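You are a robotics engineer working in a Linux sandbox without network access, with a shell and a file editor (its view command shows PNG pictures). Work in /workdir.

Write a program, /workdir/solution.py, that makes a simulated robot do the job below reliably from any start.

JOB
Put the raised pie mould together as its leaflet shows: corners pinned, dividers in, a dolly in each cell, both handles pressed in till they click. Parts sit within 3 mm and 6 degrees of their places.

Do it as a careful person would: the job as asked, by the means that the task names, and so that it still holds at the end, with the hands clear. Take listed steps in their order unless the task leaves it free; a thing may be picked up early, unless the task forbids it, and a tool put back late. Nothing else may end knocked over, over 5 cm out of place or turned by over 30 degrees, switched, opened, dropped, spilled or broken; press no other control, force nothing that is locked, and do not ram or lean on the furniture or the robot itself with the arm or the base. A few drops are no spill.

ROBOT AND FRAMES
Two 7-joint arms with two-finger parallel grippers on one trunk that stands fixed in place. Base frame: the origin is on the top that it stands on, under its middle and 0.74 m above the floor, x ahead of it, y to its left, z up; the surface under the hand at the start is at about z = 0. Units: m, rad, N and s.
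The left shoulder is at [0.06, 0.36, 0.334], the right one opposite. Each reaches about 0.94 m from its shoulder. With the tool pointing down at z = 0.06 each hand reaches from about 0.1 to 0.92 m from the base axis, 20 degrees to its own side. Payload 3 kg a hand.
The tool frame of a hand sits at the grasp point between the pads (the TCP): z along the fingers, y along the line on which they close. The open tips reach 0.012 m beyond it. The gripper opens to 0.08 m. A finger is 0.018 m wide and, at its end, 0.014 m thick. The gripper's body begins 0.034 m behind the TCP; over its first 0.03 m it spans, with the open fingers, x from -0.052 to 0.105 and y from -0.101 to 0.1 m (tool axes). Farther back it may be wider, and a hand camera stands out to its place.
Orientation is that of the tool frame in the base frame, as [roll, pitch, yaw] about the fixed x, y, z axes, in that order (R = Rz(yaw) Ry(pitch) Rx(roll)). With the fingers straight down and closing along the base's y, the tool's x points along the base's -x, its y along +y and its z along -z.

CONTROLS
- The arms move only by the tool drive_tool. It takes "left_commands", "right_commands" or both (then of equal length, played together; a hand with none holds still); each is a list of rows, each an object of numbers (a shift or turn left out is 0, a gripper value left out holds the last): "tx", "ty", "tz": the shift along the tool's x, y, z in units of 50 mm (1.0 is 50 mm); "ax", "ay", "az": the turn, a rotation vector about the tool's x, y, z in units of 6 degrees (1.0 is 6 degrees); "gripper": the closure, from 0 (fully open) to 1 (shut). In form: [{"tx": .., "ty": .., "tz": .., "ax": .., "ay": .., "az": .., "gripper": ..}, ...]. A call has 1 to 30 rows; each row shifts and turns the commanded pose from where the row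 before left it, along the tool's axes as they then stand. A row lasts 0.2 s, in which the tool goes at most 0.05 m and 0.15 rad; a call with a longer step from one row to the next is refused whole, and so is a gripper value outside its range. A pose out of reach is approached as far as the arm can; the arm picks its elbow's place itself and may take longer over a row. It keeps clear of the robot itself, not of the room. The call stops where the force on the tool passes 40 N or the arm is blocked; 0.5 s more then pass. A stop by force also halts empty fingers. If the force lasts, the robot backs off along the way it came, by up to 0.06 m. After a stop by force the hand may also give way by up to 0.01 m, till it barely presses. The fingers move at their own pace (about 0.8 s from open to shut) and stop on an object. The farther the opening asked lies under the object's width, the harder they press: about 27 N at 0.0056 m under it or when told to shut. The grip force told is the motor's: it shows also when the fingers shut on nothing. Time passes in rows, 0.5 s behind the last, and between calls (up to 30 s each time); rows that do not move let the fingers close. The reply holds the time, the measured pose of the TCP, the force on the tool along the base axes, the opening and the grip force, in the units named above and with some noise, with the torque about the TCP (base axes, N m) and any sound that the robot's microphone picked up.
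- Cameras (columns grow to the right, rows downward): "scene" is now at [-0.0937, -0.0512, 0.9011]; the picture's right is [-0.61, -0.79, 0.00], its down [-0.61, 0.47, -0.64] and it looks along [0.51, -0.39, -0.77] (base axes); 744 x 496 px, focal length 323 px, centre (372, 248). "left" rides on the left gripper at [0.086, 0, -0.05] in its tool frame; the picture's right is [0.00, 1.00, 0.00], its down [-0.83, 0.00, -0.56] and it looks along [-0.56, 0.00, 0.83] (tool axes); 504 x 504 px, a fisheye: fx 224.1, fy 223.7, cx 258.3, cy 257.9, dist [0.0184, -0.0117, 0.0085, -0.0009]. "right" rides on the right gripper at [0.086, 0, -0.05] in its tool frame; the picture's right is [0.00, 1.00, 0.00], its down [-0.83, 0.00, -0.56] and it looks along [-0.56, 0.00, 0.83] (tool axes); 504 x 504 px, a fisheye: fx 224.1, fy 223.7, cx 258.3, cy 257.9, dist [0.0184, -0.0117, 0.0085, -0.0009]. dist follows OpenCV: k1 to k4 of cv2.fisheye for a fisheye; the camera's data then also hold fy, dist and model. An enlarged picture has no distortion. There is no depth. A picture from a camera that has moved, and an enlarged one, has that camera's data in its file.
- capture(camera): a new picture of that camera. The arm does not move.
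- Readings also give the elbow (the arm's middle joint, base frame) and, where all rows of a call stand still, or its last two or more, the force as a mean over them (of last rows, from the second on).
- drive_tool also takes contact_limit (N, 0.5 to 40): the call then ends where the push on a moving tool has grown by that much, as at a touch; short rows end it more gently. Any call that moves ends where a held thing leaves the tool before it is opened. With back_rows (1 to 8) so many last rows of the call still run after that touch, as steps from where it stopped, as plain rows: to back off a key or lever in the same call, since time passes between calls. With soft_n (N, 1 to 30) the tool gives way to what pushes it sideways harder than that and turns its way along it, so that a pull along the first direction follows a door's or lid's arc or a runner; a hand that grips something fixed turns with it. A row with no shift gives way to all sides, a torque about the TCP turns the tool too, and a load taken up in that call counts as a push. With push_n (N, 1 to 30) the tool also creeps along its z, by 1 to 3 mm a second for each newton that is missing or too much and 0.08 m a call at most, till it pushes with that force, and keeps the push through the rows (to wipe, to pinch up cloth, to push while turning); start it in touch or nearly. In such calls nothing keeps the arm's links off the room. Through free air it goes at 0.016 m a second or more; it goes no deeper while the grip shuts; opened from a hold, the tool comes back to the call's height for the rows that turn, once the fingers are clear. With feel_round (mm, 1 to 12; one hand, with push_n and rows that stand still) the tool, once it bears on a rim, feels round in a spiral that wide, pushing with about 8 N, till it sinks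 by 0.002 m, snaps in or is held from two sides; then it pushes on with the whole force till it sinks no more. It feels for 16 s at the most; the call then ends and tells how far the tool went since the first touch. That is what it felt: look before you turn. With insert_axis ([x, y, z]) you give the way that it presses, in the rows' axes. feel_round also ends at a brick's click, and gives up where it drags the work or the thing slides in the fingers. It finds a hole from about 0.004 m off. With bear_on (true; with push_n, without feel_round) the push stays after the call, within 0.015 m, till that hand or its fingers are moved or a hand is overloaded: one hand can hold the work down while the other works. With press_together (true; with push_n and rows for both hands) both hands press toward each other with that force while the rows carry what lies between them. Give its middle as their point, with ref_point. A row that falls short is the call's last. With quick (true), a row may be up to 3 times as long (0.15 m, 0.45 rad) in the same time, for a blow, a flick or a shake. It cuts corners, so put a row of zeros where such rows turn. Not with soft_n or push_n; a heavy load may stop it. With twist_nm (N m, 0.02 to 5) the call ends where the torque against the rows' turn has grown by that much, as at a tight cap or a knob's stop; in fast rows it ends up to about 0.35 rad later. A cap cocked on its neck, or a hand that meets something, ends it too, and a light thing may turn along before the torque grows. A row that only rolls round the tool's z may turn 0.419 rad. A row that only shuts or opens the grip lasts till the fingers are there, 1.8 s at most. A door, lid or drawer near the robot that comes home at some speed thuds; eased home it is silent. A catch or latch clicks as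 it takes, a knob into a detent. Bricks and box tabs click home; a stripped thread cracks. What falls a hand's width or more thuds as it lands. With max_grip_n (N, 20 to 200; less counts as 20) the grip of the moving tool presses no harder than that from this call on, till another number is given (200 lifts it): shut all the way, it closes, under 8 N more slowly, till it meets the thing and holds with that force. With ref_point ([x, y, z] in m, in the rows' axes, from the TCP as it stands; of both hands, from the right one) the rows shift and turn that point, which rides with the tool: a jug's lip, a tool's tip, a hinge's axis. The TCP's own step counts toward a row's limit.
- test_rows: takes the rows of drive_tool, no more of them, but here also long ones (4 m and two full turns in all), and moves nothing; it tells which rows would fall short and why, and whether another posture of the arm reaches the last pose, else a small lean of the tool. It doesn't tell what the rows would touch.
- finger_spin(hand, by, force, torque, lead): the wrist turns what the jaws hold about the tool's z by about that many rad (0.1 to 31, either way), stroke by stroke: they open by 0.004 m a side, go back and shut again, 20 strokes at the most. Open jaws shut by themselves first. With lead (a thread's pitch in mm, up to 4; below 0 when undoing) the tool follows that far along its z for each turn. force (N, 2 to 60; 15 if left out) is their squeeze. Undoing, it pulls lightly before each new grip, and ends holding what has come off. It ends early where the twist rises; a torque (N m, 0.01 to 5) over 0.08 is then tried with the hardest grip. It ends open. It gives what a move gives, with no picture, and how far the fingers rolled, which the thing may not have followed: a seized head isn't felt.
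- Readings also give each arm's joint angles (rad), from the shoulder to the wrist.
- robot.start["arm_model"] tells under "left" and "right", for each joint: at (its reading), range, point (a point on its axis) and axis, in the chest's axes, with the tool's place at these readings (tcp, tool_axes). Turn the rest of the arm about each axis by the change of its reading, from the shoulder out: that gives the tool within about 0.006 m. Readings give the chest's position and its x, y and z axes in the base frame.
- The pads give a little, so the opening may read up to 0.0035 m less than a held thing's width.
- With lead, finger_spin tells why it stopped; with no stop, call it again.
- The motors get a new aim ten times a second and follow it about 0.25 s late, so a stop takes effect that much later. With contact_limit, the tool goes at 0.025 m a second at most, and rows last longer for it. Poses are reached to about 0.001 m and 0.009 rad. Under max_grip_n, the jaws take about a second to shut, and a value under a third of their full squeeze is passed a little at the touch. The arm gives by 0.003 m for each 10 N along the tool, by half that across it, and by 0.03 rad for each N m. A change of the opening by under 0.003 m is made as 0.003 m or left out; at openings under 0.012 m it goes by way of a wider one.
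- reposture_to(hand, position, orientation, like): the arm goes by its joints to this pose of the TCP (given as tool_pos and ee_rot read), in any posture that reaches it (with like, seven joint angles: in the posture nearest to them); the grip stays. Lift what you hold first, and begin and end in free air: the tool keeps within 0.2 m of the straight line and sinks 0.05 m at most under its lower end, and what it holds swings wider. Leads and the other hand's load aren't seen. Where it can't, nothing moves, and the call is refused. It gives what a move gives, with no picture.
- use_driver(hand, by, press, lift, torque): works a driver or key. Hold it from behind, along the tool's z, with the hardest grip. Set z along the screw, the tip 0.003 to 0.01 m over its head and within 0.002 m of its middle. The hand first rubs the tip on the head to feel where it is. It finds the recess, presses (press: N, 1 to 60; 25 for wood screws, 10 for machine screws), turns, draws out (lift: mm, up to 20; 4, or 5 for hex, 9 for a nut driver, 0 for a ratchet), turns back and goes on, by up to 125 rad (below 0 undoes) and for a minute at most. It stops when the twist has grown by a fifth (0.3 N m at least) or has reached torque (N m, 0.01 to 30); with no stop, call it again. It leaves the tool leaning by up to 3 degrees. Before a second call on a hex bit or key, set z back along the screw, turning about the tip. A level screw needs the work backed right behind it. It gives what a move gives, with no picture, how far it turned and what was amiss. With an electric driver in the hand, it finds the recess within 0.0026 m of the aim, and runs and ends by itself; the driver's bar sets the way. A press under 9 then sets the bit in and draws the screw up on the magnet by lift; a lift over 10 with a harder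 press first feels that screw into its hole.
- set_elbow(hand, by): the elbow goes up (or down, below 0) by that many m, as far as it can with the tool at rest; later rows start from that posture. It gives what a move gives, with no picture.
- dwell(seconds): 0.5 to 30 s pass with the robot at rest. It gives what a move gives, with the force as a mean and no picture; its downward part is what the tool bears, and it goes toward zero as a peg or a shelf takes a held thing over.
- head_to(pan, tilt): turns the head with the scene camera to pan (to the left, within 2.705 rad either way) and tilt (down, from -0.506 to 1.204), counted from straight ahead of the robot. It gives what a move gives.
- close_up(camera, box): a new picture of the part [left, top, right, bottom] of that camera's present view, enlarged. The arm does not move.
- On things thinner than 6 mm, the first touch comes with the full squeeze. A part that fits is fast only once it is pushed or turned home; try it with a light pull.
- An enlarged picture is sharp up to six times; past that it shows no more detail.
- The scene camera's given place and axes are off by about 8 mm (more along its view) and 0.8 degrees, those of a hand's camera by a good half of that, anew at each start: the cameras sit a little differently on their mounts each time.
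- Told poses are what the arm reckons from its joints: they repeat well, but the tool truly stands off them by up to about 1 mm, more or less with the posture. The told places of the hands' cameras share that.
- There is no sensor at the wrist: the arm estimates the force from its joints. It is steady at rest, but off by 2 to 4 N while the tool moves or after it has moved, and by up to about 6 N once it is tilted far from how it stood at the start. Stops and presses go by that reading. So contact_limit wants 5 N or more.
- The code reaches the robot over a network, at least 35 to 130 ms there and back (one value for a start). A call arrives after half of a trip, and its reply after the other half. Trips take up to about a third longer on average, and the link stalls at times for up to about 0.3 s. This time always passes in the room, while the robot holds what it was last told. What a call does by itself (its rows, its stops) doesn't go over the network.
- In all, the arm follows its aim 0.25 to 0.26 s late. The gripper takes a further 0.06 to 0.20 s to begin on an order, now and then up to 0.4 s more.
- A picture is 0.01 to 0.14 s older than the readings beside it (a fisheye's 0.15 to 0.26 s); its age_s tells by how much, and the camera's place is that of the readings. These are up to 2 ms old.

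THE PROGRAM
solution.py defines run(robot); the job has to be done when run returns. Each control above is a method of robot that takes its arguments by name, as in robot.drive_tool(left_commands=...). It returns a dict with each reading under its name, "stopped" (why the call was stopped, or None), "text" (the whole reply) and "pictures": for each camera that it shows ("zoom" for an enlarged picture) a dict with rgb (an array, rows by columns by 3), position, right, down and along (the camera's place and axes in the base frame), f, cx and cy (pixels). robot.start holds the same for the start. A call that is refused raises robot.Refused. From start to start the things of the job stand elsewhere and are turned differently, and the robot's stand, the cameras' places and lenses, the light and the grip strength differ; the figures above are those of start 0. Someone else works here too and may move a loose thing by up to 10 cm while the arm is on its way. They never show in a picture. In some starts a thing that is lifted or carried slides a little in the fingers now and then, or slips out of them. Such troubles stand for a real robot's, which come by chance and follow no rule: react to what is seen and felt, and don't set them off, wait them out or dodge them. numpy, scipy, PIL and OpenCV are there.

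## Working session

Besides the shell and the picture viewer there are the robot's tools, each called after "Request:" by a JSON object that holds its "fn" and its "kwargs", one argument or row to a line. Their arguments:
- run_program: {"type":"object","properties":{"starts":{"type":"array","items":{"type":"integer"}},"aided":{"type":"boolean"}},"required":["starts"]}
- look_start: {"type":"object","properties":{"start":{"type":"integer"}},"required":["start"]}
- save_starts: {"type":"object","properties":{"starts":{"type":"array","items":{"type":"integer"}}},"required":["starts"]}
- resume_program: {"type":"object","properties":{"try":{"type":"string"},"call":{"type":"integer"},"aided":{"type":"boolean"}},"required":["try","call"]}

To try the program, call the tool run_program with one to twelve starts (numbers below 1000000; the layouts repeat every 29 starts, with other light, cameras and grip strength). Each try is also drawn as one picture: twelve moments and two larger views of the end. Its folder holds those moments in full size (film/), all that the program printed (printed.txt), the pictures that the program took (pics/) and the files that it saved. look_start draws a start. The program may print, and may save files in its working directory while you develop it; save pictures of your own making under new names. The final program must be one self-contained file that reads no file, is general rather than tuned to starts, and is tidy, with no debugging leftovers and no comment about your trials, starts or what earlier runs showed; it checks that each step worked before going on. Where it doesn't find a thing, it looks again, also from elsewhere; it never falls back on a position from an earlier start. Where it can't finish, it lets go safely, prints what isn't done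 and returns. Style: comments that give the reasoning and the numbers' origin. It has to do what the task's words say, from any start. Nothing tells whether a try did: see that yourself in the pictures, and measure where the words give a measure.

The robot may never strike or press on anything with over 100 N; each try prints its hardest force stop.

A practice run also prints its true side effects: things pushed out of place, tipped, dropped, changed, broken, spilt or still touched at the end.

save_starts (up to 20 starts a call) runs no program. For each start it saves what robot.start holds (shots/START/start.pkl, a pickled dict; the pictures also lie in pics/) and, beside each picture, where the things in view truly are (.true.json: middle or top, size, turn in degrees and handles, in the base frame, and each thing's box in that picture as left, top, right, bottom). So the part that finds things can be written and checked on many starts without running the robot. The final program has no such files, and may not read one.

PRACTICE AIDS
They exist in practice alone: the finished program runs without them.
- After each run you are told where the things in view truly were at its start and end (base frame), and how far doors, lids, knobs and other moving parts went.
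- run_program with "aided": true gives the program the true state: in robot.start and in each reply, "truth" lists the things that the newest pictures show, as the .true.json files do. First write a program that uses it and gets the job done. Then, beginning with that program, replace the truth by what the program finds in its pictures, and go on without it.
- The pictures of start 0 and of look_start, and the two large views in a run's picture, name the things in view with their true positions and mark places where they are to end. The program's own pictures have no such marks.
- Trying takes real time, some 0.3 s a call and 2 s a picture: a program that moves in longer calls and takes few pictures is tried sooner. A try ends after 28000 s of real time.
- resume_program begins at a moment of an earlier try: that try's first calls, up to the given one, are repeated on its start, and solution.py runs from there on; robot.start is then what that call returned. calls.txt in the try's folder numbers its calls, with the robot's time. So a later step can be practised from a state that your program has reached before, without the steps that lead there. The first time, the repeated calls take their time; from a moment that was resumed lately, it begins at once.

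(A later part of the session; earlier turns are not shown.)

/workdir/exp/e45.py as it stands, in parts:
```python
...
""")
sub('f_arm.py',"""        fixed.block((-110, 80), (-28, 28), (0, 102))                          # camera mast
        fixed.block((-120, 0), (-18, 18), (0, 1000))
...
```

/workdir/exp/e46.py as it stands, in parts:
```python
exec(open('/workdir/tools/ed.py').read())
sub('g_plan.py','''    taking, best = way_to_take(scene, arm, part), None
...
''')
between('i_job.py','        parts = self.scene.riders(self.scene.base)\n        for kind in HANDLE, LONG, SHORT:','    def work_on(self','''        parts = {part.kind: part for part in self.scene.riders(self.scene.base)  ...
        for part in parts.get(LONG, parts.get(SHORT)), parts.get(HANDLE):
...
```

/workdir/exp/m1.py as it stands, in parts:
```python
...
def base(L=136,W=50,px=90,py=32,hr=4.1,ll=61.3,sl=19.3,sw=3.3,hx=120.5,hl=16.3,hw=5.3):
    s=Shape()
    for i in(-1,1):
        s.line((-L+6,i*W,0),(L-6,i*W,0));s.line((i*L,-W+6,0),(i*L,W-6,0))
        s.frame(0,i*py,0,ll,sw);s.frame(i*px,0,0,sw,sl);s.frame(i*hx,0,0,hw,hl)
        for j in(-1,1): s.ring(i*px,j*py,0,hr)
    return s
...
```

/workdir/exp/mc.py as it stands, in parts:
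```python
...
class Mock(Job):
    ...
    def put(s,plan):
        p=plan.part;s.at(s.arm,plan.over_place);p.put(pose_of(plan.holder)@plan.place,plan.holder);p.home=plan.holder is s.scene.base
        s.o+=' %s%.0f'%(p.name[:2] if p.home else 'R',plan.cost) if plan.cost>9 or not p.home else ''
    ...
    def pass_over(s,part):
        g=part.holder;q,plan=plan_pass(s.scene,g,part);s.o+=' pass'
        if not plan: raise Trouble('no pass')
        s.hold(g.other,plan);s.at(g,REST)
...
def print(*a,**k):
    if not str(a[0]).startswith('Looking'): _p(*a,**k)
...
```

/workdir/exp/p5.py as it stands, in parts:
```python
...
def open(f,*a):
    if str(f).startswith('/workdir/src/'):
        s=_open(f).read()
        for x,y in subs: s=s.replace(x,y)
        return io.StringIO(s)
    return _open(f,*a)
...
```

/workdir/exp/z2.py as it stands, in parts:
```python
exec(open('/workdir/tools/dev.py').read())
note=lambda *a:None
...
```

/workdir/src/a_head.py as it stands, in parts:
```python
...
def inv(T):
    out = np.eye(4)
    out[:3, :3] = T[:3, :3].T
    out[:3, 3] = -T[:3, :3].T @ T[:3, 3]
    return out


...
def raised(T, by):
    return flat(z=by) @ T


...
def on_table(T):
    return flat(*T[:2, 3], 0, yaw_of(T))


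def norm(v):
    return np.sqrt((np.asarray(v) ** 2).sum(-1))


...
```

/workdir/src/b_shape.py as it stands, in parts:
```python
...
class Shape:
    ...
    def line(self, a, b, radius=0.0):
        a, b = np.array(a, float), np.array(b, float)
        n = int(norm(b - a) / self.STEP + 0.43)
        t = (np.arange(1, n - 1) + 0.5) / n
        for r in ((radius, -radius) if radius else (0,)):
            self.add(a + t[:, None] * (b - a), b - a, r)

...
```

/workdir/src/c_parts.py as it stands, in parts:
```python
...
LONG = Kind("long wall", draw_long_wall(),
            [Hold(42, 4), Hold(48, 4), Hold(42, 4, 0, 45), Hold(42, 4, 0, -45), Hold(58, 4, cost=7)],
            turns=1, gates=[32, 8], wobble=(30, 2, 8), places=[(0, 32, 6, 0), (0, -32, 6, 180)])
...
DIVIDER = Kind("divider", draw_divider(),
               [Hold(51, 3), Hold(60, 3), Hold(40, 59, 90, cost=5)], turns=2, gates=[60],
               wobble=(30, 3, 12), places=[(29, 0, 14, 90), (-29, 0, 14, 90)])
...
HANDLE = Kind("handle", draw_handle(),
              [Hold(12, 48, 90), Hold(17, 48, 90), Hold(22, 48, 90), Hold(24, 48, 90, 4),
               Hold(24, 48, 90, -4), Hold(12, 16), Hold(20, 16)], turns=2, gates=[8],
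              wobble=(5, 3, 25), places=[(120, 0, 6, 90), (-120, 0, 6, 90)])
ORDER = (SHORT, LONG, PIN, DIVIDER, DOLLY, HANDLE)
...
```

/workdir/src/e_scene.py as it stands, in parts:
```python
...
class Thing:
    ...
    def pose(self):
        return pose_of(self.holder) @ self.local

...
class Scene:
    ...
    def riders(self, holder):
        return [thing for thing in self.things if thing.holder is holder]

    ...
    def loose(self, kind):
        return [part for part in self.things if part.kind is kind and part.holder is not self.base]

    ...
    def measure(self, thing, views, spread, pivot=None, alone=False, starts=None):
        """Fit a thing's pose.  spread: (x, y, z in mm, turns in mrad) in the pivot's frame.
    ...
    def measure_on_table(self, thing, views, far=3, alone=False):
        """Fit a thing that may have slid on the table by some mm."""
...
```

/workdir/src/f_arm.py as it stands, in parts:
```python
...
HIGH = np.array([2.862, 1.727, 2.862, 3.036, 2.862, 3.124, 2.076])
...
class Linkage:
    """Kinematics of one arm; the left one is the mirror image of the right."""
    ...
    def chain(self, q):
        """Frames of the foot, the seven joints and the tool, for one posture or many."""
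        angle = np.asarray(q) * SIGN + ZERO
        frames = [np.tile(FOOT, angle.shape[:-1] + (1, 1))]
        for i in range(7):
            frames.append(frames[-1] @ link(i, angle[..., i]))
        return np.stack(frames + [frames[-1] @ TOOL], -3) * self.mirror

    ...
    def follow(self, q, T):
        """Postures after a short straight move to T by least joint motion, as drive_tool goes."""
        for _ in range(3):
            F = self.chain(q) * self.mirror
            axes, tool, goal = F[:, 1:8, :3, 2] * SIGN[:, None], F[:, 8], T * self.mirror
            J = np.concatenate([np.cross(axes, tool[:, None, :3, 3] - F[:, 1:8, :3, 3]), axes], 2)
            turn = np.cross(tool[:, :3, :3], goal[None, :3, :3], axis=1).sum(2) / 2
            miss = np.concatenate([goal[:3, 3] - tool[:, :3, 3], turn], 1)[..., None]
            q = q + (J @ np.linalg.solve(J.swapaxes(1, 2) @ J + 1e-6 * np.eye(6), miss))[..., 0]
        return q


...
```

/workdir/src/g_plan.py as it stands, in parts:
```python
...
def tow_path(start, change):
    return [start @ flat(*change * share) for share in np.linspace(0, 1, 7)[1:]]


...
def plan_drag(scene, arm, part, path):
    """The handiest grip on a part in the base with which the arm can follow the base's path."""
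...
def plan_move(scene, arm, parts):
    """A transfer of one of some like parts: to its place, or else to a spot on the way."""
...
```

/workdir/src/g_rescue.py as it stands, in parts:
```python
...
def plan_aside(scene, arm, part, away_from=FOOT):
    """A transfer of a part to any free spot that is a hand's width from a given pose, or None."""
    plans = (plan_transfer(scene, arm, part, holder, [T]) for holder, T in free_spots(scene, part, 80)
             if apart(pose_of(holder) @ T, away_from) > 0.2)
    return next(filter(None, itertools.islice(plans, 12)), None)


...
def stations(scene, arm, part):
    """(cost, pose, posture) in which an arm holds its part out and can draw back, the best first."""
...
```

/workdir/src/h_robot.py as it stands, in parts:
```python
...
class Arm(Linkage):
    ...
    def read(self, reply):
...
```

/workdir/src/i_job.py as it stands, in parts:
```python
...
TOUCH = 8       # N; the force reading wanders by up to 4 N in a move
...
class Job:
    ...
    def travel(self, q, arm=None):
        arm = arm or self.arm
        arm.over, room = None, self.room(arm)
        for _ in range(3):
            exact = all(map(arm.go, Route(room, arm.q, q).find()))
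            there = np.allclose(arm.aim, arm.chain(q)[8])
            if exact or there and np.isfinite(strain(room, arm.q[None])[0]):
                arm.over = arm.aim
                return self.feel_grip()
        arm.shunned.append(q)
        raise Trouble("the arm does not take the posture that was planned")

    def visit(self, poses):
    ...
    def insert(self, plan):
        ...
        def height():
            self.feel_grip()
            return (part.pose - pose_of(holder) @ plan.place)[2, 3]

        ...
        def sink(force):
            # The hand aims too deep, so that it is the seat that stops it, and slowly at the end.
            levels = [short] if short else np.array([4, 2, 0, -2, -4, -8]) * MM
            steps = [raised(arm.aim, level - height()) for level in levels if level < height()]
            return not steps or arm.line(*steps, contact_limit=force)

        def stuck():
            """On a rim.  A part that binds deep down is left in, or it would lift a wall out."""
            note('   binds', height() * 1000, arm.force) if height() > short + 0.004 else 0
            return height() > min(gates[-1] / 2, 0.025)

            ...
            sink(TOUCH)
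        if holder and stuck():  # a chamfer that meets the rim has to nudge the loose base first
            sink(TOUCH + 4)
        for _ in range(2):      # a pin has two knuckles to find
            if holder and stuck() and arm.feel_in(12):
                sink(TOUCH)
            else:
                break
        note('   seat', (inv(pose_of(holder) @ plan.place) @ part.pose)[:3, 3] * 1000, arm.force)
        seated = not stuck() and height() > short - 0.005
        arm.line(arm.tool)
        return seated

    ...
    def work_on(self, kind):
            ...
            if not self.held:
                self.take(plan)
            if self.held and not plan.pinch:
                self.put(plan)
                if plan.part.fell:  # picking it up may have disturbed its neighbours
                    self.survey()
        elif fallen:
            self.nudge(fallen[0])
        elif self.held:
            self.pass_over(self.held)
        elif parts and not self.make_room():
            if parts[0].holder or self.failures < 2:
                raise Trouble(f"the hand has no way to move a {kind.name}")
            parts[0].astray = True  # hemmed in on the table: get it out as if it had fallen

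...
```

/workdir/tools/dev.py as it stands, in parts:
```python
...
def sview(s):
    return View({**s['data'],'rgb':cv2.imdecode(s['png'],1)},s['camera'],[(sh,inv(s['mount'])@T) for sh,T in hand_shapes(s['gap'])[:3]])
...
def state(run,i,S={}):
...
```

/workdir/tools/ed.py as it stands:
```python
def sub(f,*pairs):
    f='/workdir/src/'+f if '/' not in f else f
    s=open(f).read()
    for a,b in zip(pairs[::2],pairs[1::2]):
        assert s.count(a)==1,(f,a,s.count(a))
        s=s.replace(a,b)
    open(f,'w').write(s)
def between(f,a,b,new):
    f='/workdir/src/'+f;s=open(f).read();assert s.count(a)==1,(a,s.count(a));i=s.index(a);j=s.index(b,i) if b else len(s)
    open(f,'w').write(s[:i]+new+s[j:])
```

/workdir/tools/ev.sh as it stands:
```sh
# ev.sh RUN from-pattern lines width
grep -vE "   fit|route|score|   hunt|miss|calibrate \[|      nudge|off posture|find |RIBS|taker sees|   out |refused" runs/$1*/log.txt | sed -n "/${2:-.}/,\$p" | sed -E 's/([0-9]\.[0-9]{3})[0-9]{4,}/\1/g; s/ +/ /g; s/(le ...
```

```bash
cd /workdir; cat src/g_rescue.py
```

```text
# ------------------------------------------------------- planning for a fallen part
# A fallen part is picked up by whatever grip there is room for.  The left hand then takes it
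# over in mid-air, and the right one takes it back with its usual grip.

MID_AIR = (0.28, -0.2, 0.22), (0.42, 0.05, 0.36)  # corners of the space where the hands meet
APART = 0.006  # between the hands: each arm may be 1 mm off, the part in the fingers 3 mm
SPARE = 0.002  # more for a grip that is yet to be taken


@functools.cache
def pinches(kind, ahead, lean, skew, count):
    """Random grips at a kind's PINCHES as rows like those of grips(), the firmest first.

    The tool points along `ahead` (part's frame), give or take `lean` about the line on which
    the fingers close; that line is off square by up to `skew`, which the pads set right.
    """
    part, rows = Boxes.of([(kind.shape, np.eye(4))]), []
    for xs, zs, axis, width in PINCHES[kind]:
        axis = unit(np.cross(Z, ahead + 1e-6 * X)) if axis is None else axis
        if abs(axis @ ahead) > 0.8:
            continue
        across, draw = unit(np.cross(axis, ahead)), functools.partial(RNG.uniform, size=count)
        points = np.c_[draw(*xs) * RNG.choice([-1, 1], count), np.zeros(count), draw(*zs)]
        if skew and not kind.turns:  # round: its x is towards the hand, and the pads may be off centre
            points = points @ [unit(ahead * (X + Y)), Y, Z] + np.outer(7 * draw(-1, 1) ** 3, across)
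        yaw, roll, tilt = (most * draw(-1, 1) ** 3 for most in (skew, skew, lean))
        turn = Rotation.from_euler("ZXZ", np.c_[yaw, roll, PI * RNG.integers(2, size=count)])
        R = np.c_[across, axis, np.cross(across, axis)] @ turn.as_matrix()
        # How far the fingertips go past the pinch: a thin part on the table leaves no room.
        depth = 11 * draw(0, 1) ** 2 - 1 if skew else np.full(count, 10)
        corner = 10.3 * abs(np.cos(tilt)) + 8.9 * abs(np.sin(tilt))
        tools = np.tile(np.eye(4), (count, 1, 1))
        tools[:, :3, 3] = (points + (depth - corner)[:, None] * R[:, :, 2]) * MM
        tools[:, :3, :3] = R @ Rotation.from_rotvec(np.outer(tilt, Y)).as_matrix()
        askew = np.hypot(yaw, roll)
        span = width + 3 * np.ceil((width / np.cos(askew) + 18 * np.tan(askew) - width - 1.5) / 3)
        cost = (0.3 * (10 - depth) + 0.05 * norm(points - kind.shape.middle() / MM)
                + 7 * askew + abs(tilt))
        # A leaning finger reaches a flat thing with its corner only: ask for 12 mm of either pad.
        firm = (depth + 3 - width / 2 * abs(roll) > 6 * abs(np.sin(2 * tilt))) & (span < 76)
        for gap in np.unique(span[firm]):
            chosen = np.flatnonzero(firm & (span == gap))
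            hand = hand_boxes(min(gap * MM + TAKE_PLAY, 0.08))
            for by in 0, 0.012, 0.024, 0.04:  # the tips have to get past knuckles and ribs
                if len(chosen):
                    chosen = chosen[part.to_boxes(hand, drawn(tools[chosen], by), 0.003) > 0.002]
            rows += [(cost[i], tools[i], gap * MM) for i in chosen]
    return sorted(rows, key=lambda row: row[0])


def stray_grips(taking, part):
    """Grips for a part that lies anyhow, of those for which the hand has room."""
    rows, found = pinches(part.kind, tuple(-part.pose[2, :3].round(2)), 1.4, 0.6, 20000), []
    for width in {row[2] for row in rows}:
        some, room = [row for row in rows if row[2] == width], taking.room(width)
        tools = part.pose @ np.array([row[1] for row in some])
        free = room.hand.lowest(tools) > HAND_ROOM
        if free.any():
            free[free] = room.for_hand(tools[free]) > HAND_ROOM
        found += itertools.compress(some, free)
    return sorted(found, key=lambda row: row[0])


def plan_pick(scene, arm, part, tries=600):
    """The firmest grip that the arm has on a part that lies anyhow, or None."""
    taking, best = way_to_take(scene, arm, part), None
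    rows = stray_grips(taking, part)
    for extra, grip, width in rows[::len(rows) // tries + 1]:
        if best and best.cost < extra + 0.6:
            break
        over, cost = taking(part.pose @ grip, width)
        total, least = extra + cost.min(initial=np.inf), best.cost if best else np.inf
        if total < least and not can_pass(part.kind, grip, width):
            total += 4  # it has to be laid down in the open and picked up anew
        if total < least:
            best = Plan(total, part, grip, width, over[cost.argmin()], pinch=True)
    return best


def way_out(room, T):
    """Three poses that lift a fallen part, with a step aside if something overhangs it."""
    def way(step, height):
        return backed(T, height), flat(*step) @ backed(T, height + 0.004), flat(*step) @ backed(T, 0.04)

    def tightness(choice):
        up, aside, _ = way(*choice)
        line = np.r_[np.linspace(T, up, 8), np.linspace(up, aside, 6),
                     np.linspace(aside, backed(aside, 0.08), 20)]
        lengths = norm(np.diff(line[:, :3, 3], axis=0))
        return lengths @ (0.02 + np.maximum(1 - room.for_hand(line[1:]) / 0.005, 0) ** 2)

    choices = zip(RNG.uniform(-0.015, 0.015, (200, 2)), RNG.uniform(0.003, 0.03, 200))
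    return way(*min([((0, 0), 0.01), *choices], key=tightness))


def plan_aside(scene, arm, part, away_from=FOOT):
    """A transfer of a part to any free spot that is a hand's width from a given pose, or None."""
    plans = (plan_transfer(scene, arm, part, holder, [T]) for holder, T in free_spots(scene, part, 80)
             if apart(pose_of(holder) @ T, away_from) > 0.2)
    return next(filter(None, itertools.islice(plans, 12)), None)


def plan_lay_down(scene, arm, part):
    """Posture and pose with which a hand lays a part on the bare table, as flat as it can."""
    room = Room(scene, arm, part.width + PUT_PLAY, without=part)
    poses = np.array([flat(*RNG.uniform((0.15, scene.side), (0.6, scene.left)))
                      @ flat(yaw=yaw) @ pose(turn=slant ** 3 * X) @ hand_down(0, lean)
                      for yaw, slant, lean in RNG.uniform((-PI, -1, -0.8), (PI, 1, 1.3), (3000, 3))])
    poses[:, 2, 3] -= Boxes.of([(part.shape, part.local)]).lowest(poses)
    free, up = floor_room(scene, part, poses @ part.local), (poses @ part.local)[:, 2, :3]
    cost = 0.06 * norm(up * (part.kind not in (PIN, DOLLY), 0, 1)) - free  # the rest are thin in y
    for T in poses[free > 0.01][cost[free > 0.01].argsort()]:
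        over, strains = descents(room, T, 0.05)
        if len(over):
            return over[strains.argmin()], T
    raise Trouble(f"there is no room to lay the {part.name} down")


def pushed(room, thing, T, step):
    """Yield the tool's and a thing's pose as shut fingers push it along, while both have room.

    The fingers are slippery, so they push square to the surface that they meet; the thing gives
    way as if its weight rested on all its edges alike.
    """
    P, points, hand = thing.pose, thing.shape.points[::4], hand_boxes(0)
    if not thing.kind:  # of a board only the top is drawn
        points = np.r_[points, points * (X + Y)]
    gyration = apply(P, points)[:, :2].var(0).sum()
    # Its pose is known to 2 mm, so some of its points seem to lie within what it touches.
    sunk = [(room.small.to_points(apply(raised(P, 0.002), points)) == 0).sum() + 6]
    while room.for_hand(T[None])[0] > HAND_ROOM and sunk[-1] <= sunk[0]:
        yield T, P
        T, world = pose(step) @ T, apply(P, points)
        probes = world[:, None] + 1e-4 * np.array([0 * X, X, Y])
        gaps = hand.to_points(apply(inv(raised(T, -0.002)), probes))
        i = gaps[:, 0].argmin()
        normal = np.r_[gaps[i, 1:] - gaps[i, 0], 0] / 1e-4
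        if gaps[i, 0] < 0.003:
            middle = apply(P, thing.shape.middle())
            moment = np.cross(world[i] - middle, normal)[2]
            push = (0.003 - gaps[i, 0]) / (normal @ normal + moment ** 2 / gyration + 0.1)
            P = pose(middle + push * normal, push * moment / gyration * Z) @ pose(-middle) @ P
            sunk.append((room.small.to_points(apply(raised(P, 0.002), points)) == 0).sum())
            off_the_table = step[0] < 0 and world[:, 0].min() < 0.02
            # Half of the 5 cm and 30 degrees by which the task lets other things move.
            too_far = apart(P, thing.pose) > 0.025 or norm(turn_of(inv(P) @ thing.pose)) > 0.25
            if off_the_table or room.large.to_points(world).min() == 0 or too_far and not thing.kind:
                return


def beside(scene, room, thing, count=4000):
    """Yield random poses of the shut hand with its tips just beside a thing, and low at it."""
    points, boxes = thing.corners(), Boxes.of(thing.bulk())
    hands = [hand_down(yaw, lean) for yaw, lean in RNG.normal((0, 0.15), (9, 0.5), (count, 2))]
    tools = np.array([pose(-fingertip(T)) @ T for T in hands])
    offsets = tools[:, :3, 3].copy()
    low, high = points.min(0) - 0.025, np.r_[points.max(0)[:2] + 0.025, points[:, 2].mean()]
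    for _ in range(60):
        tips = RNG.uniform(low, high, (count, 3))
        tips[:, 2] = np.maximum(tips[:, 2], scene.ground(tips) + 0.003)
        tools[:, :3, 3] = tips + offsets
        near = tools[abs(boxes.to_boxes(room.hand, tools, 0.01) - 0.006) < 0.003]
        yield from near[room.for_hand(near) > HAND_ROOM]


def pushes(scene, arm, thing):
    """Yield (cost, the thing's pose after it, posture, start, end) of random pushes at a thing."""
    around, beyond = Room(scene, arm, 0), Room(scene, arm, 0, without=thing)
    points = apply(thing.pose, thing.shape.points)
    for T in itertools.islice(beside(scene, around, thing), 1500):
        step = 0.002 * unit((points[RNG.integers(len(points))] - fingertip(T)) * (X + Y))
        over, cost = descents(around, T, 0.05)
        steps = RNG.integers(15, 45) if len(over) else 0
        way, q = list(itertools.islice(pushed(beyond, thing, T, step), steps)), over
        for end, P in way[::5] + way[-1:]:
            q = arm.follow(q, end)
            cost = np.maximum(cost, strain(beyond, q))
        if np.isfinite(cost).any() and norm(apply(P, thing.shape.points) - points).max() > 0.01:
            yield cost.min(), P, over[cost.argmin()], T, end


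def outlook(scene, arm, part):
    """How hard a fallen part is to pick up; with no grip at all, how far it is from open table."""
    pick, room = plan_pick(scene, arm, part, 30), Room(scene, arm, 0, without=part)
    around = Boxes.of(sum((other.bulk() for other in scene.present() if other is not part), []))
    points = apply(part.pose, part.shape.points)
    free = np.minimum(around.to_points(points), 0.04).mean()
    if pick:
        return pick.cost - 50 * free
    cornered = np.maximum(0.12 - room.large.to_points(points), 0).mean()  # half the hand's width
    return 99 - 500 * free + 100 * cornered + 70 * apart(part.pose, FOOT @ flat(0.3))


def plan_nudge(scene, arm, part):
    """(thing, posture, start, end) of the push that leaves the hand most room at a fallen part."""
    points = apply(part.pose, part.shape.points)
    boards = [board for board in (scene.base, scene.rack, scene.block) if not board.nudges
              and Boxes.of(board.bulk()).to_points(points).min() < 0.02 > points[:, 2].min() * 2]
    # The longer a part has held out, the less a push has to promise: it may tip or roll as well.
    least, best = outlook(scene, arm, part) + 2 * part.nudges, None
    for thing in [part] + boards:
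        for cost, P, *push in itertools.islice(pushes(scene, arm, thing), 25):
            later, twin = scene.imagine()
            twin[thing].put(P, None)
            if thing is part or floor_room(later, twin[thing], [P])[0] > 0.004:
                cost = 0.3 * cost + 3 * (thing is not part) + outlook(later, arm, twin[part])
                note('      nudge', thing.name, cost, (P - thing.pose)[:2, 3], yaw_of(P @ inv(thing.pose)))
                if cost < least:
                    least, best = cost, (thing, *push)
    if not best:
        raise Trouble(f"the hand has no way to get at the {part.name}")
    return best


def squared(kind, T, gap):
    """A part's pose in the hand once the pads, which shut to that gap, have set it square."""
    faces = [T[1, :3] * (X + Y if axis is None else axis)
             for _, _, axis, width in PINCHES[kind] if abs(width * MM - gap) < 0.005]
    face = unit(max(faces, key=norm, default=T[1, :3]))
    return pose(turn=np.cross(T[:3, :3] @ face, Y)) @ T


def lever(part, T, grip):
    """The arm on which a part at T pulls round the line between the pads by its weight."""
    return abs(np.cross(part.shape.middle() - grip[:3, 3], T[2, :3]) @ grip[:3, 1])


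def passable(given, given_width, taken, taken_width, spare=0):
    """Whether one hand can come to its grip on a part, and the other then leave its own."""
    giver, taker = (hand_boxes(round(width + TAKE_PLAY, 3)) for width in (given_width, taken_width))
    T = inv(given) @ taken
    return all(giver.to_boxes(taker, np.array([drawn(T, by), raised(T, by)])).min() > APART + spare
               for by in np.linspace(0, 0.1, 11))


@functools.cache
def helping_grips(kind):
    """Pinches from all sides, the firmest first; faces are held more firmly than edges."""
    rows = [(cost + 20 * width, grip, width)
            for ahead in SIDES for cost, grip, width in pinches(kind, tuple(ahead), 0, 0, 1)]
    return sorted(rows, key=lambda row: row[0])


def between_grips(kind, present, wanted, spare=0):
    """Yield the helping grips that go with the present grip and with one of the wanted ones."""
    for cost, *grip in helping_grips(kind):
        if passable(*present, *grip, spare):
            fitting = (extra for extra, *other in wanted if passable(*grip, *other, SPARE))
            yield from ((cost + extra, *grip) for extra in itertools.islice(fitting, 1))


def can_pass(kind, grip, width):
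    return any(between_grips(kind, (grip, width), grips(kind)[:40], SPARE))


def useful_grips(scene, arm, part):
    """The usual grips with which a part goes to a place, or at least to a spot on the way."""
    kind, rows = part.kind, []
    putting = way_to_put(scene, arm.beside(REST, 0.08), part)
    goals = [(0, scene.base.pose @ T) for T in scene.open_places(kind)]
    goals += [(4, pose_of(holder) @ T) for holder, T in free_spots(scene, part, 2)]
    for extra, grip, width in grips(kind)[:150]:
        costs = (detour + putting(raised(T @ turn @ grip, early(kind, grip)), width)[1].min(initial=np.inf)
                 for detour, T in goals for turn in kind.symmetries())
        rows += [(extra + cost, grip, width) for cost in itertools.islice(filter(np.isfinite, costs), 1)]
    return sorted(rows, key=lambda row: row[0])


def stations(scene, arm, part):
    """(cost, pose, posture) in which an arm holds its part out and can draw back, the best first."""
    room = Room(scene, arm.beside(REST, 0.08), part.width + TAKE_PLAY, without=part)
    grip, found = inv(part.local), []
    for turn in Rotation.random(200, RNG).as_rotvec():
        T = pose(RNG.uniform(*MID_AIR), turn)
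        back, cost = descents(room, T @ grip, LIFT, drawn)
        cost = cost + 0.2 * norm(back - arm.q) + 30 * lever(part, T, grip)
        if len(back):
            found.append((cost.min(), T, arm.follow(back[[cost.argmin()]], T @ grip)[0]))
    return sorted(found, key=lambda row: row[0])


def plan_pass(scene, giver, part):
    """The giver's posture, and the other arm's plan to take over the part that it holds."""
    taker, present, best = giver.other, (inv(part.local), part.width), None
    wanted = useful_grips(scene, giver if giver.name == "right" else taker, part)
    options = [(cost + 20, *grip, True) for cost, *grip in between_grips(part.kind, present, wanted)]
    if taker.name == "right":
        options += [(*row, False) for row in wanted if passable(*present, *row[1:])]
    held_out = [(cost, T, q, taker.beside(q, part.width + TAKE_PLAY))
                for cost, T, q in stations(scene, giver, part)[:50]]
    for extra, grip, width, pinch in sorted(options, key=lambda row: row[0])[:30]:
        for cost, T, q, other in held_out:
            if best and best[1].cost < extra + cost + 1:
                break
            over, more = descents(Room(scene, other, width + TAKE_PLAY, part), T @ grip, 0.09, drawn)
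            more = more + extra + cost + 0.2 * norm(over - taker.q) + 30 * lever(part, T, grip)
            if more.min(initial=np.inf) < (best[1].cost if best else np.inf):
                best = q, Plan(more.min(), part, grip, width, over[more.argmin()], pinch=pinch)
    return best or (None, None)
```

```bash
cd /workdir; sh tools/ev.sh 050_start192 "^\[155\] TROUBLE" 45 210
```

```text
[155] TROUBLE the arm was stopped on its way
[160] HOLD handle [-0.124 0.082 -0.233] [-0.008 0.006 -0.005] 0.80 124 same 0.79 117
[161] HOLD handle [-0.124 0.089 -0.225] [-0.008 0.006 -0.004] 0.79 125 same 0.80 117
[161] PASS left 26.040 0.016 [-0. 0. 0.016] [0.322 0. 0.947] True
[162] HOLD handle [ 0.092 0.304 -0.323] [-0.002 0.011 -0.002] 0.68 118 same 0.77 112
[164] gap 0.0159 [ 1.2 -2.3 0. ]
[165] HOLD handle [-1.801 1.151 2.01 ] [-0.007 -0.002 -0.014] 0.63 88 same 0.55 58
[165] PASS right 5.582 0.048 [0. 0. 0.024] [-0. -0.199 -0.98 ] False
[166] HOLD handle [ 1.851 0.368 -0.469] [0.001 0.003 0.004] 0.62 78 same 0.53 75
[168] gap 0.0481 [0. 2.2 2.2]
[169] HOLD handle [-0.542 -0.397 0.443] [0.003 0.004 0.009] 0.48 91 same 0.63 88
[170] HOLD handle [-0.595 -0. 0.55 ] [0.006 0.006 0.015] 0.46 91 same 0.53 78
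[170] PASS left 26.390 0.016 [0.003 0. 0.021] [0.201 0. 0.979] True
[171] HOLD handle [-0.161 0.545 0.388] [-0.003 0.013 -0.009] 0.44 124 same 0.43 92
[173] gap 0.0159 [-0.7 -2.5 -0.7]
[174] HOLD handle [-0.775 0.343 0.957] [-0.011 0.034 0.001] 0.61 88 same 0.43 43
[174] PASS right 5.669 0.048 [0. 0. 0.024] [-0. -0.199 -0.98 ] False
[175] HOLD handle [-2.456 -0.145 0.477] [ 0.001 -0.037 -0. ] 0.62 89 same 0.55 78
[177] gap 0.0483 [-1.4 1. 3.1]
[178] HOLD handle [-1.746 0.269 1.752] [-0.032 0.02 -0.016] 0.57 110 same 0.56 61
[179] HOLD handle [-0.095 0.432 -0.126] [0.013 0.006 0.019] 0.46 114 same 0.56 109
[179] PASS left 26.176 0.016 [0.003 0. 0.021] [0.201 0. 0.979] True
[180] HOLD handle [ 0.237 0.209 -0.001] [0.011 0.004 0.019] 0.55 134 same 0.41 114
[182] gap 0.0159 [-0.3 -0.8 -1.3]
[183] HOLD handle [-2.395 0.027 1.494] [-0.006 -0.009 -0.002] 0.60 100 same 0.52 63
[183] PASS right 5.223 0.048 [0. 0. 0.024] [-0. -0.199 -0.98 ] False
[184] HOLD handle [-0.472 -0.006 0.203] [-0.001 0.001 -0.006] 0.61 101 same 0.58 94
[186] gap 0.0481 [0.3 2.6 3.4]
[187] HOLD handle [-2.923 0.103 1.77 ] [-0.007 0.026 -0.004] 0.55 120 same 0.68 94
[188] HOLD handle [ 0.028 -0.047 -0.093] [-0.001 -0. -0. ] 0.51 117 same 0.51 117
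[188] PASS left 25.848 0.016 [-0. 0. 0.018] [-0.12 0. 0.993] True
[189] HOLD handle [0.232 0.081 0.02 ] [0.008 0.005 0.012] 0.42 96 same 0.47 91
[191] gap 0.0159 [-1.1 -2.4 -0.9]
[192] HOLD handle [-1.594 0.124 1.45 ] [ 0.003 -0.03 -0.002] 0.59 100 same 0.58 82
[192] PASS right 6.208 0.048 [0. 0. 0.024] [-0. -0.296 -0.955] False
[193] HOLD handle [-0.922 0.3 0.084] [-0.004 0.011 -0.007] 0.55 99 same 0.55 84
[195] gap 0.0481 [0.5 0.1 2.7]
[196] HOLD handle [-1.986 0.123 1.388] [-0.005 0.006 -0.004] 0.39 119 same 0.60 71
[197] HOLD handle [ 0.339 1.798 -0.237] [0.043 0.009 0.04 ] 0.30 111 same 0.35 100
[197] PASS left 26.076 0.016 [-0. 0. 0.018] [-0.12 0. 0.993] True
[198] HOLD handle [ 1.106 0.792 -0.155] [ 0.054 -0.005 0.039] 0.28 102 same 0.32 92
[200] gap 0.0159 [ 1.6 -3.7 0.8]
[201] HOLD handle [7.96 0.407 3.608] [-0.025 0.198 -0.079] 0.52 77 same 0.31 48
[201] PASS right 7.755 0.048 [0. 0. 0.031] [-0. -0.565 -0.825] False
[202] HOLD handle [ 0.195 0.181 -3.996] [-0.125 0.302 -0.044] 0.20 43 same 0.30 9
```

```bash
cd /workdir; pkill -f exp/mc.py; cat > /tmp/e.py <<'E'
exec(open('/workdir/tools/ed.py').read())
sub('f_arm.py','''        """Postures after a short straight move to T by least joint motion, as drive_tool goes."""
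''','''        """Postures after a short straight move to T by least joint motion, as drive_tool goes.

        Near a singular posture the steps do not settle; the joints' ends then stand for "none".
        """
''','''            q = q + (J @ np.linalg.solve(J.swapaxes(1, 2) @ J + 1e-6 * np.eye(6), miss))[..., 0]
        return q
''','''            step = (J @ np.linalg.solve(J.swapaxes(1, 2) @ J + 1e-6 * np.eye(6), miss))[..., 0]
            q = q + step
        return np.where(norm(step)[:, None] < 0.03, q, HIGH)
''')
sub('i_job.py','''        elif self.held:
            self.pass_over(self.held)
''','''        elif self.held:  # with a free hand the base can be dragged, or another grip be taken
            plan = plan_aside(scene, arm, self.held)
            self.put(plan) if plan else self.pass_over(self.held)
''','''        note('   seat', ''','''        for _ in range(3):
            # Long walls that stand at the inner sides of their slots wedge a divider, the more
            # firmly the harder it is pressed.  Without load it pushes them apart with ease.
            if holder is scene.base and part.kind is DIVIDER and height() > 0.002 and not stuck():
                arm.line(*[pose(0.002 * k * part.pose[:3, 0]) @ raised(arm.aim, 0.004)
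                           for k in (0, 1, -1, 0)], step=0.002)
                note('   spread', height() * 1000, arm.force)
                sink(TOUCH)
        note('   seat', ''')
E
python /tmp/e.py; cat > exp/z3.py <<'E'
exec(open('/workdir/tools/dev.py').read())
note=lambda *a:None
sc,arm,S=state('050_start192',153)
import collections
C=collections.Counter()
old=Linkage.follow
def f(self,q,T):
    r=old(self,q,T); F=self.chain(r)[:,8]; e=norm(F[:,:3,3]-T[:3,3]); none=(r==HIGH).all(1)
    C['all']+=len(q);C['none']+=none.sum();C['bad']+=(e[~none]>0.001).sum(); return r
Linkage.follow=f
p=plan_move(sc,arm,sc.loose(HANDLE)); print(C); C.clear()
for part in sc.riders(sc.base):
    if part.kind in (LONG,HANDLE):
        t=plan_drag(sc,arm,part,tow_path(sc.base.pose,np.array([-0.03,0,0,0])));print(t and t.cost,C);C.clear()
part=sc.loose(HANDLE)[0]; part.put(arm.pose@inv(p.grip),arm); part.width=0.048
print(len(stations(sc,arm,part)),C)
E
OMP_NUM_THREADS=1 python exp/z3.py; sed -n 1,140p src/e_scene.py
```

```text
Counter({'all': 22644, 'none': np.int64(438), 'bad': np.int64(0)})
10.13485589126888 Counter({'all': 17086, 'none': np.int64(5961), 'bad': np.int64(0)})
10.134855891268888 Counter({'all': 17086, 'none': np.int64(5961), 'bad': np.int64(0)})
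None Counter({'all': 662, 'none': np.int64(0), 'bad': np.int64(0)})
65 Counter({'all': 24674, 'none': np.int64(49), 'bad': np.int64(0)})

# ----------------------------------------------------------------------------- scene

# A fit's support is 0.5 to 0.7 where the thing is, and 0.2 to 0.35 where it is not.
SURE, LIKELY = 0.45, 0.37
UNSEEN = -1.0

# How far a fit may stray: (x, y, z in mm, turns in mrad).
STEADY = (0.7, 0.7, 0.5, 2, 2, 5)
NEARLY = (1.5, 1.5, 1.5, 8, 8, 8)  # as far as the two arms may disagree
TWISTED = (1.5, 1, 2, 30, 70, 20)


class Thing:
    """A shape at a pose.  It moves with its holder: the rack, block, base or hand."""

    def __init__(self, name, shape, T=np.eye(4), holder=None, kind=None):
        self.name, self.shape, self.kind = name, shape, kind
        self.width = None    # between the pads, while it is held
        self.taken = None    # its pose in the hand as the fingers shut, or after a slide
        self.lost = False    # a part whose pose is only where it was last known to be
        self.astray = False  # a part that stands neither on the table nor down in a slot
        self.home = False    # seen or felt to be down in its place
        self.clicked, self.fell, self.nudges = False, False, 0
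        self.not_at = collections.deque(maxlen=15)  # where it was lately sought in vain
        self.put(T, holder)

    def put(self, T, holder):
        self.holder = holder
        self.local = inv(pose_of(holder)) @ T

    @property
    def pose(self):
        return pose_of(self.holder) @ self.local

    def corners(self):
        return apply(self.pose, self.shape.corners())

    def bulk(self):
        """(shape, pose) of what fills its room; one box would not do for the leaning leaflet."""
        if self.shape is LEAFLET:
            return [(EASEL, self.pose), (SHEET, self.pose @ pose(turn=LEAFLET_SLOPE * X))]
        return [(self.shape, self.pose)]


def pose_of(holder):
    return holder.pose if holder else np.eye(4)


class TopView:
    """The table from above, on a grid, at any height; made from several pictures."""

    CELL = 0.003
    XS, YS = np.arange(-0.1, 0.8, CELL), np.arange(-1.0, 0.7, CELL)

    def __init__(self, views, load=None):
        self.views = views
        self.clear = np.ones(views[0].rgb.shape[:2], np.uint8)
        if load:  # a part in the hand covers the same pixels in every picture
            uv = views[-1].pixels(apply(inv(views[-1].camera) @ load.pose, load.shape.points))
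            cv2.fillConvexPoly(self.clear, cv2.convexHull(uv.astype(np.int32)), 0)
            self.clear = cv2.erode(self.clear, np.ones((21, 21)))
        self.layers = {}

    def layer(self, cue, z):
        """A cue at height z (mm), as a mean in which the nearest cameras count most."""
        if (cue, z) not in self.layers:
            grid = np.stack(np.meshgrid(self.XS, self.YS, z * MM, indexing="ij"), -1)[:, :, 0]
            total, weights = 0, 1.0
            for view in self.views:
                P = apply(inv(view.camera), grid)
                uv = view.pixels(P).astype(np.float32)
                image = cv2.remap(view.log, uv, None, cv2.INTER_LINEAR) - view.grey()
                weight = view.shows(uv, 6) * cv2.remap(self.clear, uv, None, 0) / norm(P) ** 5
                total, weights = total + weight * getattr(self, cue)(image), weights + weight
            self.layers[cue, z] = gaussian_filter(total / weights, 0.7)
        return self.layers[cue, z]

    @staticmethod
    def wood(image):
        return np.clip((image[..., 0] - image[..., 2] - 0.15) / 0.3, 0, 1)

    @staticmethod
    def light(image):
        return np.clip(image.mean(2), -0.6, 0.6)

    @staticmethod
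    def edge(image):
        """+1 on an edge along x, -1 on one along y: twice its heading, as a complex number."""
        gx, gy = np.gradient(image, axis=(0, 1))
        doubled = ((gy - 1j * gx) ** 2).mean(2)
        return doubled / (abs(doubled) + 0.04 ** 2)

    def scan(self, probes, yaws, allowed):
        """Yield score and pose where a pattern of (cue, weight, z, points) probes fits best."""
        best = np.full(allowed.shape, -9, np.float32)
        heading = np.zeros(allowed.shape)
        pad, (rows, columns) = 90, allowed.shape
        for yaw in yaws:
            score = np.zeros_like(best)
            for cue, weight, z, points in probes:
                spin = np.exp(-2j * yaw) if cue == "edge" else 1
                field = (self.layer(cue, z) * spin).real * weight / len(points)
                field = np.pad(field.astype(np.float32), pad)
                cells = points * MM @ flat(yaw=yaw)[:2, :2].T / self.CELL
                for i, j in np.rint(cells).astype(int) + pad:
                    score += field[i:i + rows, j:j + columns]
            heading[score > best] = yaw
            best = np.maximum(best, score)
        best[~allowed] = -9
        while best.max() > 0:
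            i, j = np.unravel_index(best.argmax(), best.shape)
            yield best[i, j], flat(self.XS[i], self.YS[j], 0, heading[i, j])
            best[max(i - 5, 0):i + 6, max(j - 5, 0):j + 6] = -9

    def table_side(self):
        """y of the table's right edge: the one long line along x beyond the arm's foot."""
        score = self.layer("edge", 0).real[(self.XS > 0.08) & (self.XS < 0.6)].mean(0)
        score[self.YS > FOOT[1, 3] - 0.15] = 0
        note('side', self.YS[score.argmax()].round(3), score.max().round(2))
        return self.YS[score.argmax()] if score.max() > 0.25 else None

    def nearest(self, T):
        return sorted(self.views, key=lambda view: apart(view.camera, T))[:2]

    def inside(self, T, low, high):
        grid = np.stack(np.meshgrid(self.XS, self.YS, 0, indexing="ij"), -1)[:, :, 0]
        P = apply(inv(T), grid)
        return np.all((P > low) & (P < high), -1)


def rim(half_x, half_y, count):
    """Points round a rectangle."""
    t = np.linspace(-1, 1, count, endpoint=False)
    one = np.ones(count)
    return np.c_[np.r_[t, one, -t, -one] * half_x, np.r_[-one, t, one, -t] * half_y]


def level_edges(items, z, weights):
    """Probes for the edges at height z (mm) that run along x and along y."""
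```

```bash
cd /workdir; sed -n 175,360p src/e_scene.py
```

```text
class Scene:
    """What is known of the table."""

    def __init__(self):
        self.things = []
        self.base, self.rack, self.block = map(Thing, ("base", "rack", "block"), (BASE, RACK, BLOCK))
        self.side = UNSEEN  # y of the table's right edge; the room's wall stands just beyond it
        self.back = 1.0   # x of the wall behind the table
        self.left = 0.8   # y from which on the other kit lies
        self.first_views = []

    def riders(self, holder):
        return [thing for thing in self.things if thing.holder is holder]

    def load(self, arm):
        return next(iter(self.riders(arm)), None)

    def present(self):
        return [thing for thing in self.things if not thing.lost]

    def ground(self, spots, inset=0):
        """Height of what a fallen part would lie on at each of the spots."""
        height = np.zeros(len(spots))
        tops = [(thing, thing.shape.boxes[0][1]) for thing in self.things
                if thing.shape in (BASE, RACK, BLOCK, TRAY)]
        if not self.loose(LONG):  # the rim of the mould
            tops.append((self.base, np.array([92, 34, 74]) * MM))
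        for holder, corner in tops:
            beyond = abs(apply(inv(holder.pose), spots)) - corner
            height[beyond[:, :2].max(1) < -inset] = corner[2]
        return height

    def rested(self, part, T):
        """Raise a fallen part out of what it lies on: from above, heights are some mm unsure."""
        points = apply(T, part.shape.points)
        sunk = (self.ground(points, 0.003) - points[:, 2]).max()
        return raised(T, sunk) if part.astray and 0 < sunk < 0.005 else T

    def near_ground(self, point):
        return abs(point[2] - self.ground(point[None])[0]) < 0.007

    def imagine(self):
        """A copy of the scene in which things can be moved about, and each thing's twin in it."""
        later, twin = copy.copy(self), {thing: copy.copy(thing) for thing in self.things}
        later.things = list(twin.values())
        later.base, later.rack, later.block = twin[self.base], twin[self.rack], twin[self.block]
        for thing in later.things:
            thing.holder = twin.get(thing.holder, thing.holder)
        return later, twin

    def loose(self, kind):
        return [part for part in self.things if part.kind is kind and part.holder is not self.base]

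    def open_places(self, kind):
        """Empty places on the base, the farthest from the arm's foot first."""
        taken = [part.local for part in self.riders(self.base) if part.kind is kind]
        places = [T for T in kind.places if all(apart(T, other) > 0.02 for other in taken)]
        return sorted(places, key=lambda T: -apart(self.base.pose @ T, FOOT))

    def screens(self, view, member):
        """What may hide a thing in a picture."""
        return view.hand + [(other.shape, inv(view.camera) @ other.pose)
                            for other in self.present() if other is not member]

    def seats(self, part):
        """(holder, pose on it) of the empty slots and holes in the wood that take such a part."""
        return [(holder, T) for holder, slots in ((self.rack, IN_RACK), (self.block, IN_BLOCK))
                for kind, T in slots if kind is part.kind
                and all(apart(rider.local, T) > 0.01 for rider in self.riders(holder))]

    def lose(self, part):
        part.put(part.pose, None)
        part.lost, part.home = True, False

    def seat_at(self, part, T):
        """(holder, pose) of the empty slot or place in which a part at T stands, or None."""
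        for holder, seat in self.seats(part) + [(self.base, P) for P in self.open_places(part.kind)]:
            off = inv(holder.pose @ seat) @ T
            askew = wrap(yaw_of(off), 2 * PI / part.kind.turns) if part.kind.turns else 0
            if norm(off[:3, 3]) < 0.005 and max(abs(askew), tilt_of(off)) < 0.12:
                return holder, holder.pose @ seat
        return None

    def could_rest(self, part, T):
        """Whether a part at T touches something and does not lie within anything."""
        fixed = [(TABLE, np.eye(4)), (MAST, np.eye(4))]
        items = sum((other.bulk() for other in self.present()), fixed)
        core = 0.8 * part.shape.points + 0.2 * part.shape.middle()
        within = np.mean(Boxes.of(items).to_points(apply(raised(T, 0.003), core)) == 0)
        # The leaflet is too steep to hold a part: what shows on it is only printed.
        supports = Boxes.of([item for item in items if item[0] is not SHEET])
        touching = supports.to_points(apply(T, part.shape.points)).min() < 0.006
        return touching and within < 0.2 or bool(self.seat_at(part, T))

    def settle(self, part, T):
        """Note where a lost part was seen: in a slot or its place, on its feet, or astray."""
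        seat = self.seat_at(part, T)
        if not seat and part.kind in (DOLLY, HANDLE) and tilt_of(T) < 0.12 and T[2, 3] < 0.004:
            seat = None, on_table(T)
        holder, T = seat or (None, T)
        part.lost, part.astray = False, not seat
        part.put(self.rested(part, T), holder)
        part.fell |= part.astray

    def measure(self, thing, views, spread, pivot=None, alone=False, starts=None):
        """Fit a thing's pose.  spread: (x, y, z in mm, turns in mrad) in the pivot's frame.

        The search is random and may catch a wrong edge, so the best of some starts counts.
        """
        pivot = thing.pose if pivot is None else pivot
        members, fits = [thing] + ([] if alone else self.riders(thing)), []
        for start in starts or [np.eye(4)] * 2:
            sights = []
            for view, member in itertools.product(views, members):
                A, B = inv(view.camera) @ pivot @ start, inv(pivot) @ member.pose
                sights.append((view, member.shape, lambda x, A=A, B=B: A @ moved(x) @ B,
                               self.screens(view, member)))
            fits.append(Fit(sights, np.maximum(spread, 1e-3) * 0.001))
            fits[-1].pose = pivot @ start @ moved(fits[-1].x) @ inv(pivot) @ thing.pose
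        fit = max(fits, key=lambda fit: fit.support - fit.doubt)
        note('   fit', thing.name, 'held' * (type(thing.holder).__name__ == 'Arm') + 'alone' * alone, (np.r_[(inv(pivot) @ fit.pose @ inv(thing.pose) @ pivot)[:3, 3], turn_of(inv(pivot) @ fit.pose @ inv(thing.pose) @ pivot)] * 1000).round(1), 'sup %.2f %.2f n %d' % (fit.support, 1 - fit.doubt, fit.count))
        return fit

    def measure_freely(self, part, views, guesses, far=2, doubts=None):
        """Fit a part that may be some mm off in any way from one of some guesses."""
        fits, before, size = [], part.pose, np.ptp(part.shape.corners(), axis=0)
        swing = 2 * far / np.sqrt(norm(size) ** 2 - size ** 2) * (1, 1, bool(part.kind.turns))
        for T in guesses:
            part.put(T, part.holder)
            for _ in range(2):
                fit = self.measure(part, views, (far, far, far, *swing),
                                   part.pose @ pose(part.shape.middle()), starts=[np.eye(4)])
                part.put(fit.pose, part.holder)
            if doubts and doubts(fit):
                fit.support = fit.evidence = 0
            fits.append(fit)
        part.put(before, part.holder)
        return max(fits, key=lambda fit: fit.evidence)

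    def right_way_round(self, part, views):
        """A part's pose; that of a long wall is turned round if its ribs show on the other face."""
        if part.kind is not LONG:
            return part.pose
        fits = [[self.measure(part, [view], NEARLY, starts=[flat(yaw=yaw)] * 2) for view in views]
                for yaw in (0, PI)]
        note('RIBS', [[(round(f.evidence), f.count) for f in row] for row in fits])
        # Ribs are faint, but on a bare face chance finds half as many edges as elsewhere.
        merit = [sum(fit.evidence + 0.15 * fit.count for fit in row) for row in fits]
        return part.pose @ flat(yaw=PI * np.argmax(merit))

    def measure_on_table(self, thing, views, far=3, alone=False):
        """Fit a thing that may have slid on the table by some mm."""
        swing = 0.7 * far / abs(thing.shape.corners()[:, :2]).max()  # as far at its ends
        # Most of a dolly's edges are round and fit at any heading: try its body at several.
        headings = np.arange(-2, 3) * PI / 10 if thing.kind is DOLLY else (0, 0)
        return self.measure(thing, views, (far, far, 0.7, 2, 2, swing),
                            flat(*thing.corners().mean(0)[:2]), alone,
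                            [flat(yaw=yaw) for yaw in headings])

    def find(self, thing, top, known):
        """Put a thing where the top view shows it; False if it is nowhere to be seen.

        A thing that is known already is sought round its last place and heading.
        """
        probes, yaws = pattern(thing.shape, self.riders(thing))
        before, allowed = thing.pose, top.inside(np.eye(4), -2, (2, self.left + 0.2, 2))
        if known:
            allowed &= top.inside(on_table(before), -0.16, 0.16)
            yaws = yaws if thing.kind else yaws[abs(wrap(yaws - yaw_of(before))) < 1.2]
        for other in self.present():
            if other is not thing and not other.holder:
                low, high = other.shape.bounds()
                allowed &= ~top.inside(other.pose, low - 0.018, high + 0.018)
        best = 0, None
        for score, T in itertools.islice(top.scan(probes, yaws, allowed), 5):
            thing.put(T, None)
            fit = self.measure_on_table(thing, top.nearest(T), 4)
            note('      score %.2f' % score)
            likely = fit.support > LIKELY or thing.shape is LEAFLET  # that is drawn only roughly
            if likely and score + fit.support > max(best[0], 1.05):
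                best = score + fit.support, on_table(fit.pose)
        thing.put(best[1] if best[0] else before, None)
        note('find', thing.name, best[0], thing.pose[:2, 3], np.degrees(yaw_of(thing.pose)))
        return best[0] > 0
```

```bash
cd /workdir; cat > exp/z4.py <<'E'
exec(open('/workdir/tools/dev.py').read())
note=lambda *a:None
import os
for d in sorted(glob.glob('runs/0[45][08]_start*')):
    r=d[5:]
    if r.endswith('192'): continue
    try: sc,arm,S=state(r,-1,{})
    except Exception as e: print(r,e); continue
    v=sview(S[-1])
    f=sc.measure_on_table(sc.base,[v]); sc.base.put(on_table(f.pose),None)
    out=[]
    for k in ORDER:
        out.append(k.name[:3]+' '+' '.join('%.2f'%sc.measure(p,[v],k.play).support for p in sc.riders(sc.base) if p.kind is k))
    print(r,'%.2f'%f.support,*out,flush=True)
E
OMP_NUM_THREADS=1 python exp/z4.py
```

```text
040_start136 list index out of range
048_start164 0.51 sho 0.21 0.28 lon 0.51 0.39 pin 0.49 0.54 0.60 0.49 div 0.46 0.45 dol 0.46 0.64 0.46 han 0.48 0.34
048_start165 0.56 sho 0.52 0.36 lon 0.34 0.33 pin 0.55 0.60 0.57 0.63 div 0.38 0.47 dol 0.44 0.47 0.58 han 0.64 0.62
048_start166 0.00 sho 0.00 0.00 lon 0.00 pin  div  dol  han 
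048_start167 0.57 sho 0.59 0.45 lon 0.43 0.41 pin 0.43 0.67 0.44 0.52 div 0.54 0.51 dol 0.54 0.57 0.56 han 0.39 0.70
048_start168 0.58 sho 0.52 0.52 lon 0.51 0.50 pin 0.63 0.61 0.50 0.64 div 0.43 0.50 dol 0.64 0.64 0.66 han 0.64 0.59
048_start169 0.54 sho 0.35 0.37 lon 0.32 0.49 pin 0.41 0.53 0.57 0.60 div 0.45 0.40 dol 0.54 0.62 0.57 han 0.49
048_start170 0.65 sho 0.08 0.38 lon 0.64 0.53 pin 0.60 0.56 0.58 0.51 div 0.38 0.32 dol 0.65 0.63 0.73 han 0.51 0.64
048_start171 0.63 sho 0.53 0.49 lon 0.46 0.60 pin 0.53 0.64 0.36 0.65 div 0.60 0.65 dol 0.58 0.56 0.59 han 0.59 0.76
048_start172 0.54 sho 0.41 0.36 lon 0.39 0.45 pin 0.59 0.63 0.56 0.59 div 0.27 0.42 dol 0.58 0.65 0.58 han 0.44 0.40
048_start173 0.58 sho 0.64 0.41 lon 0.37 0.54 pin 0.70 0.56 0.59 0.64 div 0.47 0.45 dol 0.54 0.54 0.55 han 0.46
048_start174 0.56 sho 0.50 0.40 lon 0.28 0.31 pin 0.46 0.56 0.65 0.51 div 0.54 0.48 dol 0.49 0.63 0.55 han 0.00 0.49
048_start175 0.54 sho 0.27 0.26 lon 0.32 0.41 pin 0.60 0.58 0.55 0.59 div 0.62 0.43 dol 0.46 0.56 0.41 han 0.60 0.60
050_start182 0.61 sho 0.54 0.52 lon 0.53 0.48 pin 0.56 0.39 0.54 0.61 div 0.36 0.39 dol 0.56 0.59 0.59 han 0.64 0.62
050_start183 0.59 sho 0.44 0.52 lon 0.40 0.37 pin 0.52 0.69 0.63 0.60 div 0.43 0.21 dol 0.60 0.53 0.61 han 0.70 0.52
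050_start184 0.55 sho 0.30 0.54 lon 0.31 0.49 pin 0.61 0.60 0.62 0.60 div 0.44 0.57 dol 0.43 0.54 0.41 han 0.60 0.55
050_start185 0.47 sho 0.47 0.45 lon 0.29 0.38 pin 0.55 0.52 0.53 0.49 div 0.43 0.35 dol 0.57 0.62 0.52 han 0.78 0.62
050_start186 0.60 sho 0.47 0.07 lon 0.61 0.59 pin 0.36 0.57 0.00 0.52 div 0.46 0.23 dol 0.54 0.62 0.59 han 0.46 0.44
050_start187 0.57 sho 0.30 0.40 lon 0.47 0.55 pin 0.53 0.58 0.49 0.60 div 0.29 0.32 dol 0.62 0.52 0.57 han 0.25 0.49
050_start188 0.58 sho 0.52 0.51 lon 0.50 0.48 pin 0.59 0.59 0.47 0.57 div 0.37 0.45 dol 0.46 0.57 0.59 han 0.60 0.52
050_start189 0.59 sho 0.46 0.28 lon 0.46 0.30 pin 0.48 0.52 0.62 0.62 div 0.55 0.41 dol 0.40 0.49 0.52 han 0.28 0.67
050_start190 0.63 sho 0.46 0.47 lon 0.38 0.33 pin 0.51 0.64 0.64 0.58 div 0.47 0.54 dol 0.59 0.62 0.56 han 0.00 0.57
050_start191 0.64 sho 0.46 0.57 lon 0.55 0.64 pin 0.57 0.74 0.62 0.61 div 0.50 0.54 dol 0.54 0.61 0.56 han 0.68 0.63
050_start193 0.56 sho 0.40 0.43 lon 0.54 0.46 pin 0.58 0.66 0.61 0.57 div 0.13 0.36 dol 0.51 0.54 0.66 han 0.45 0.40
```

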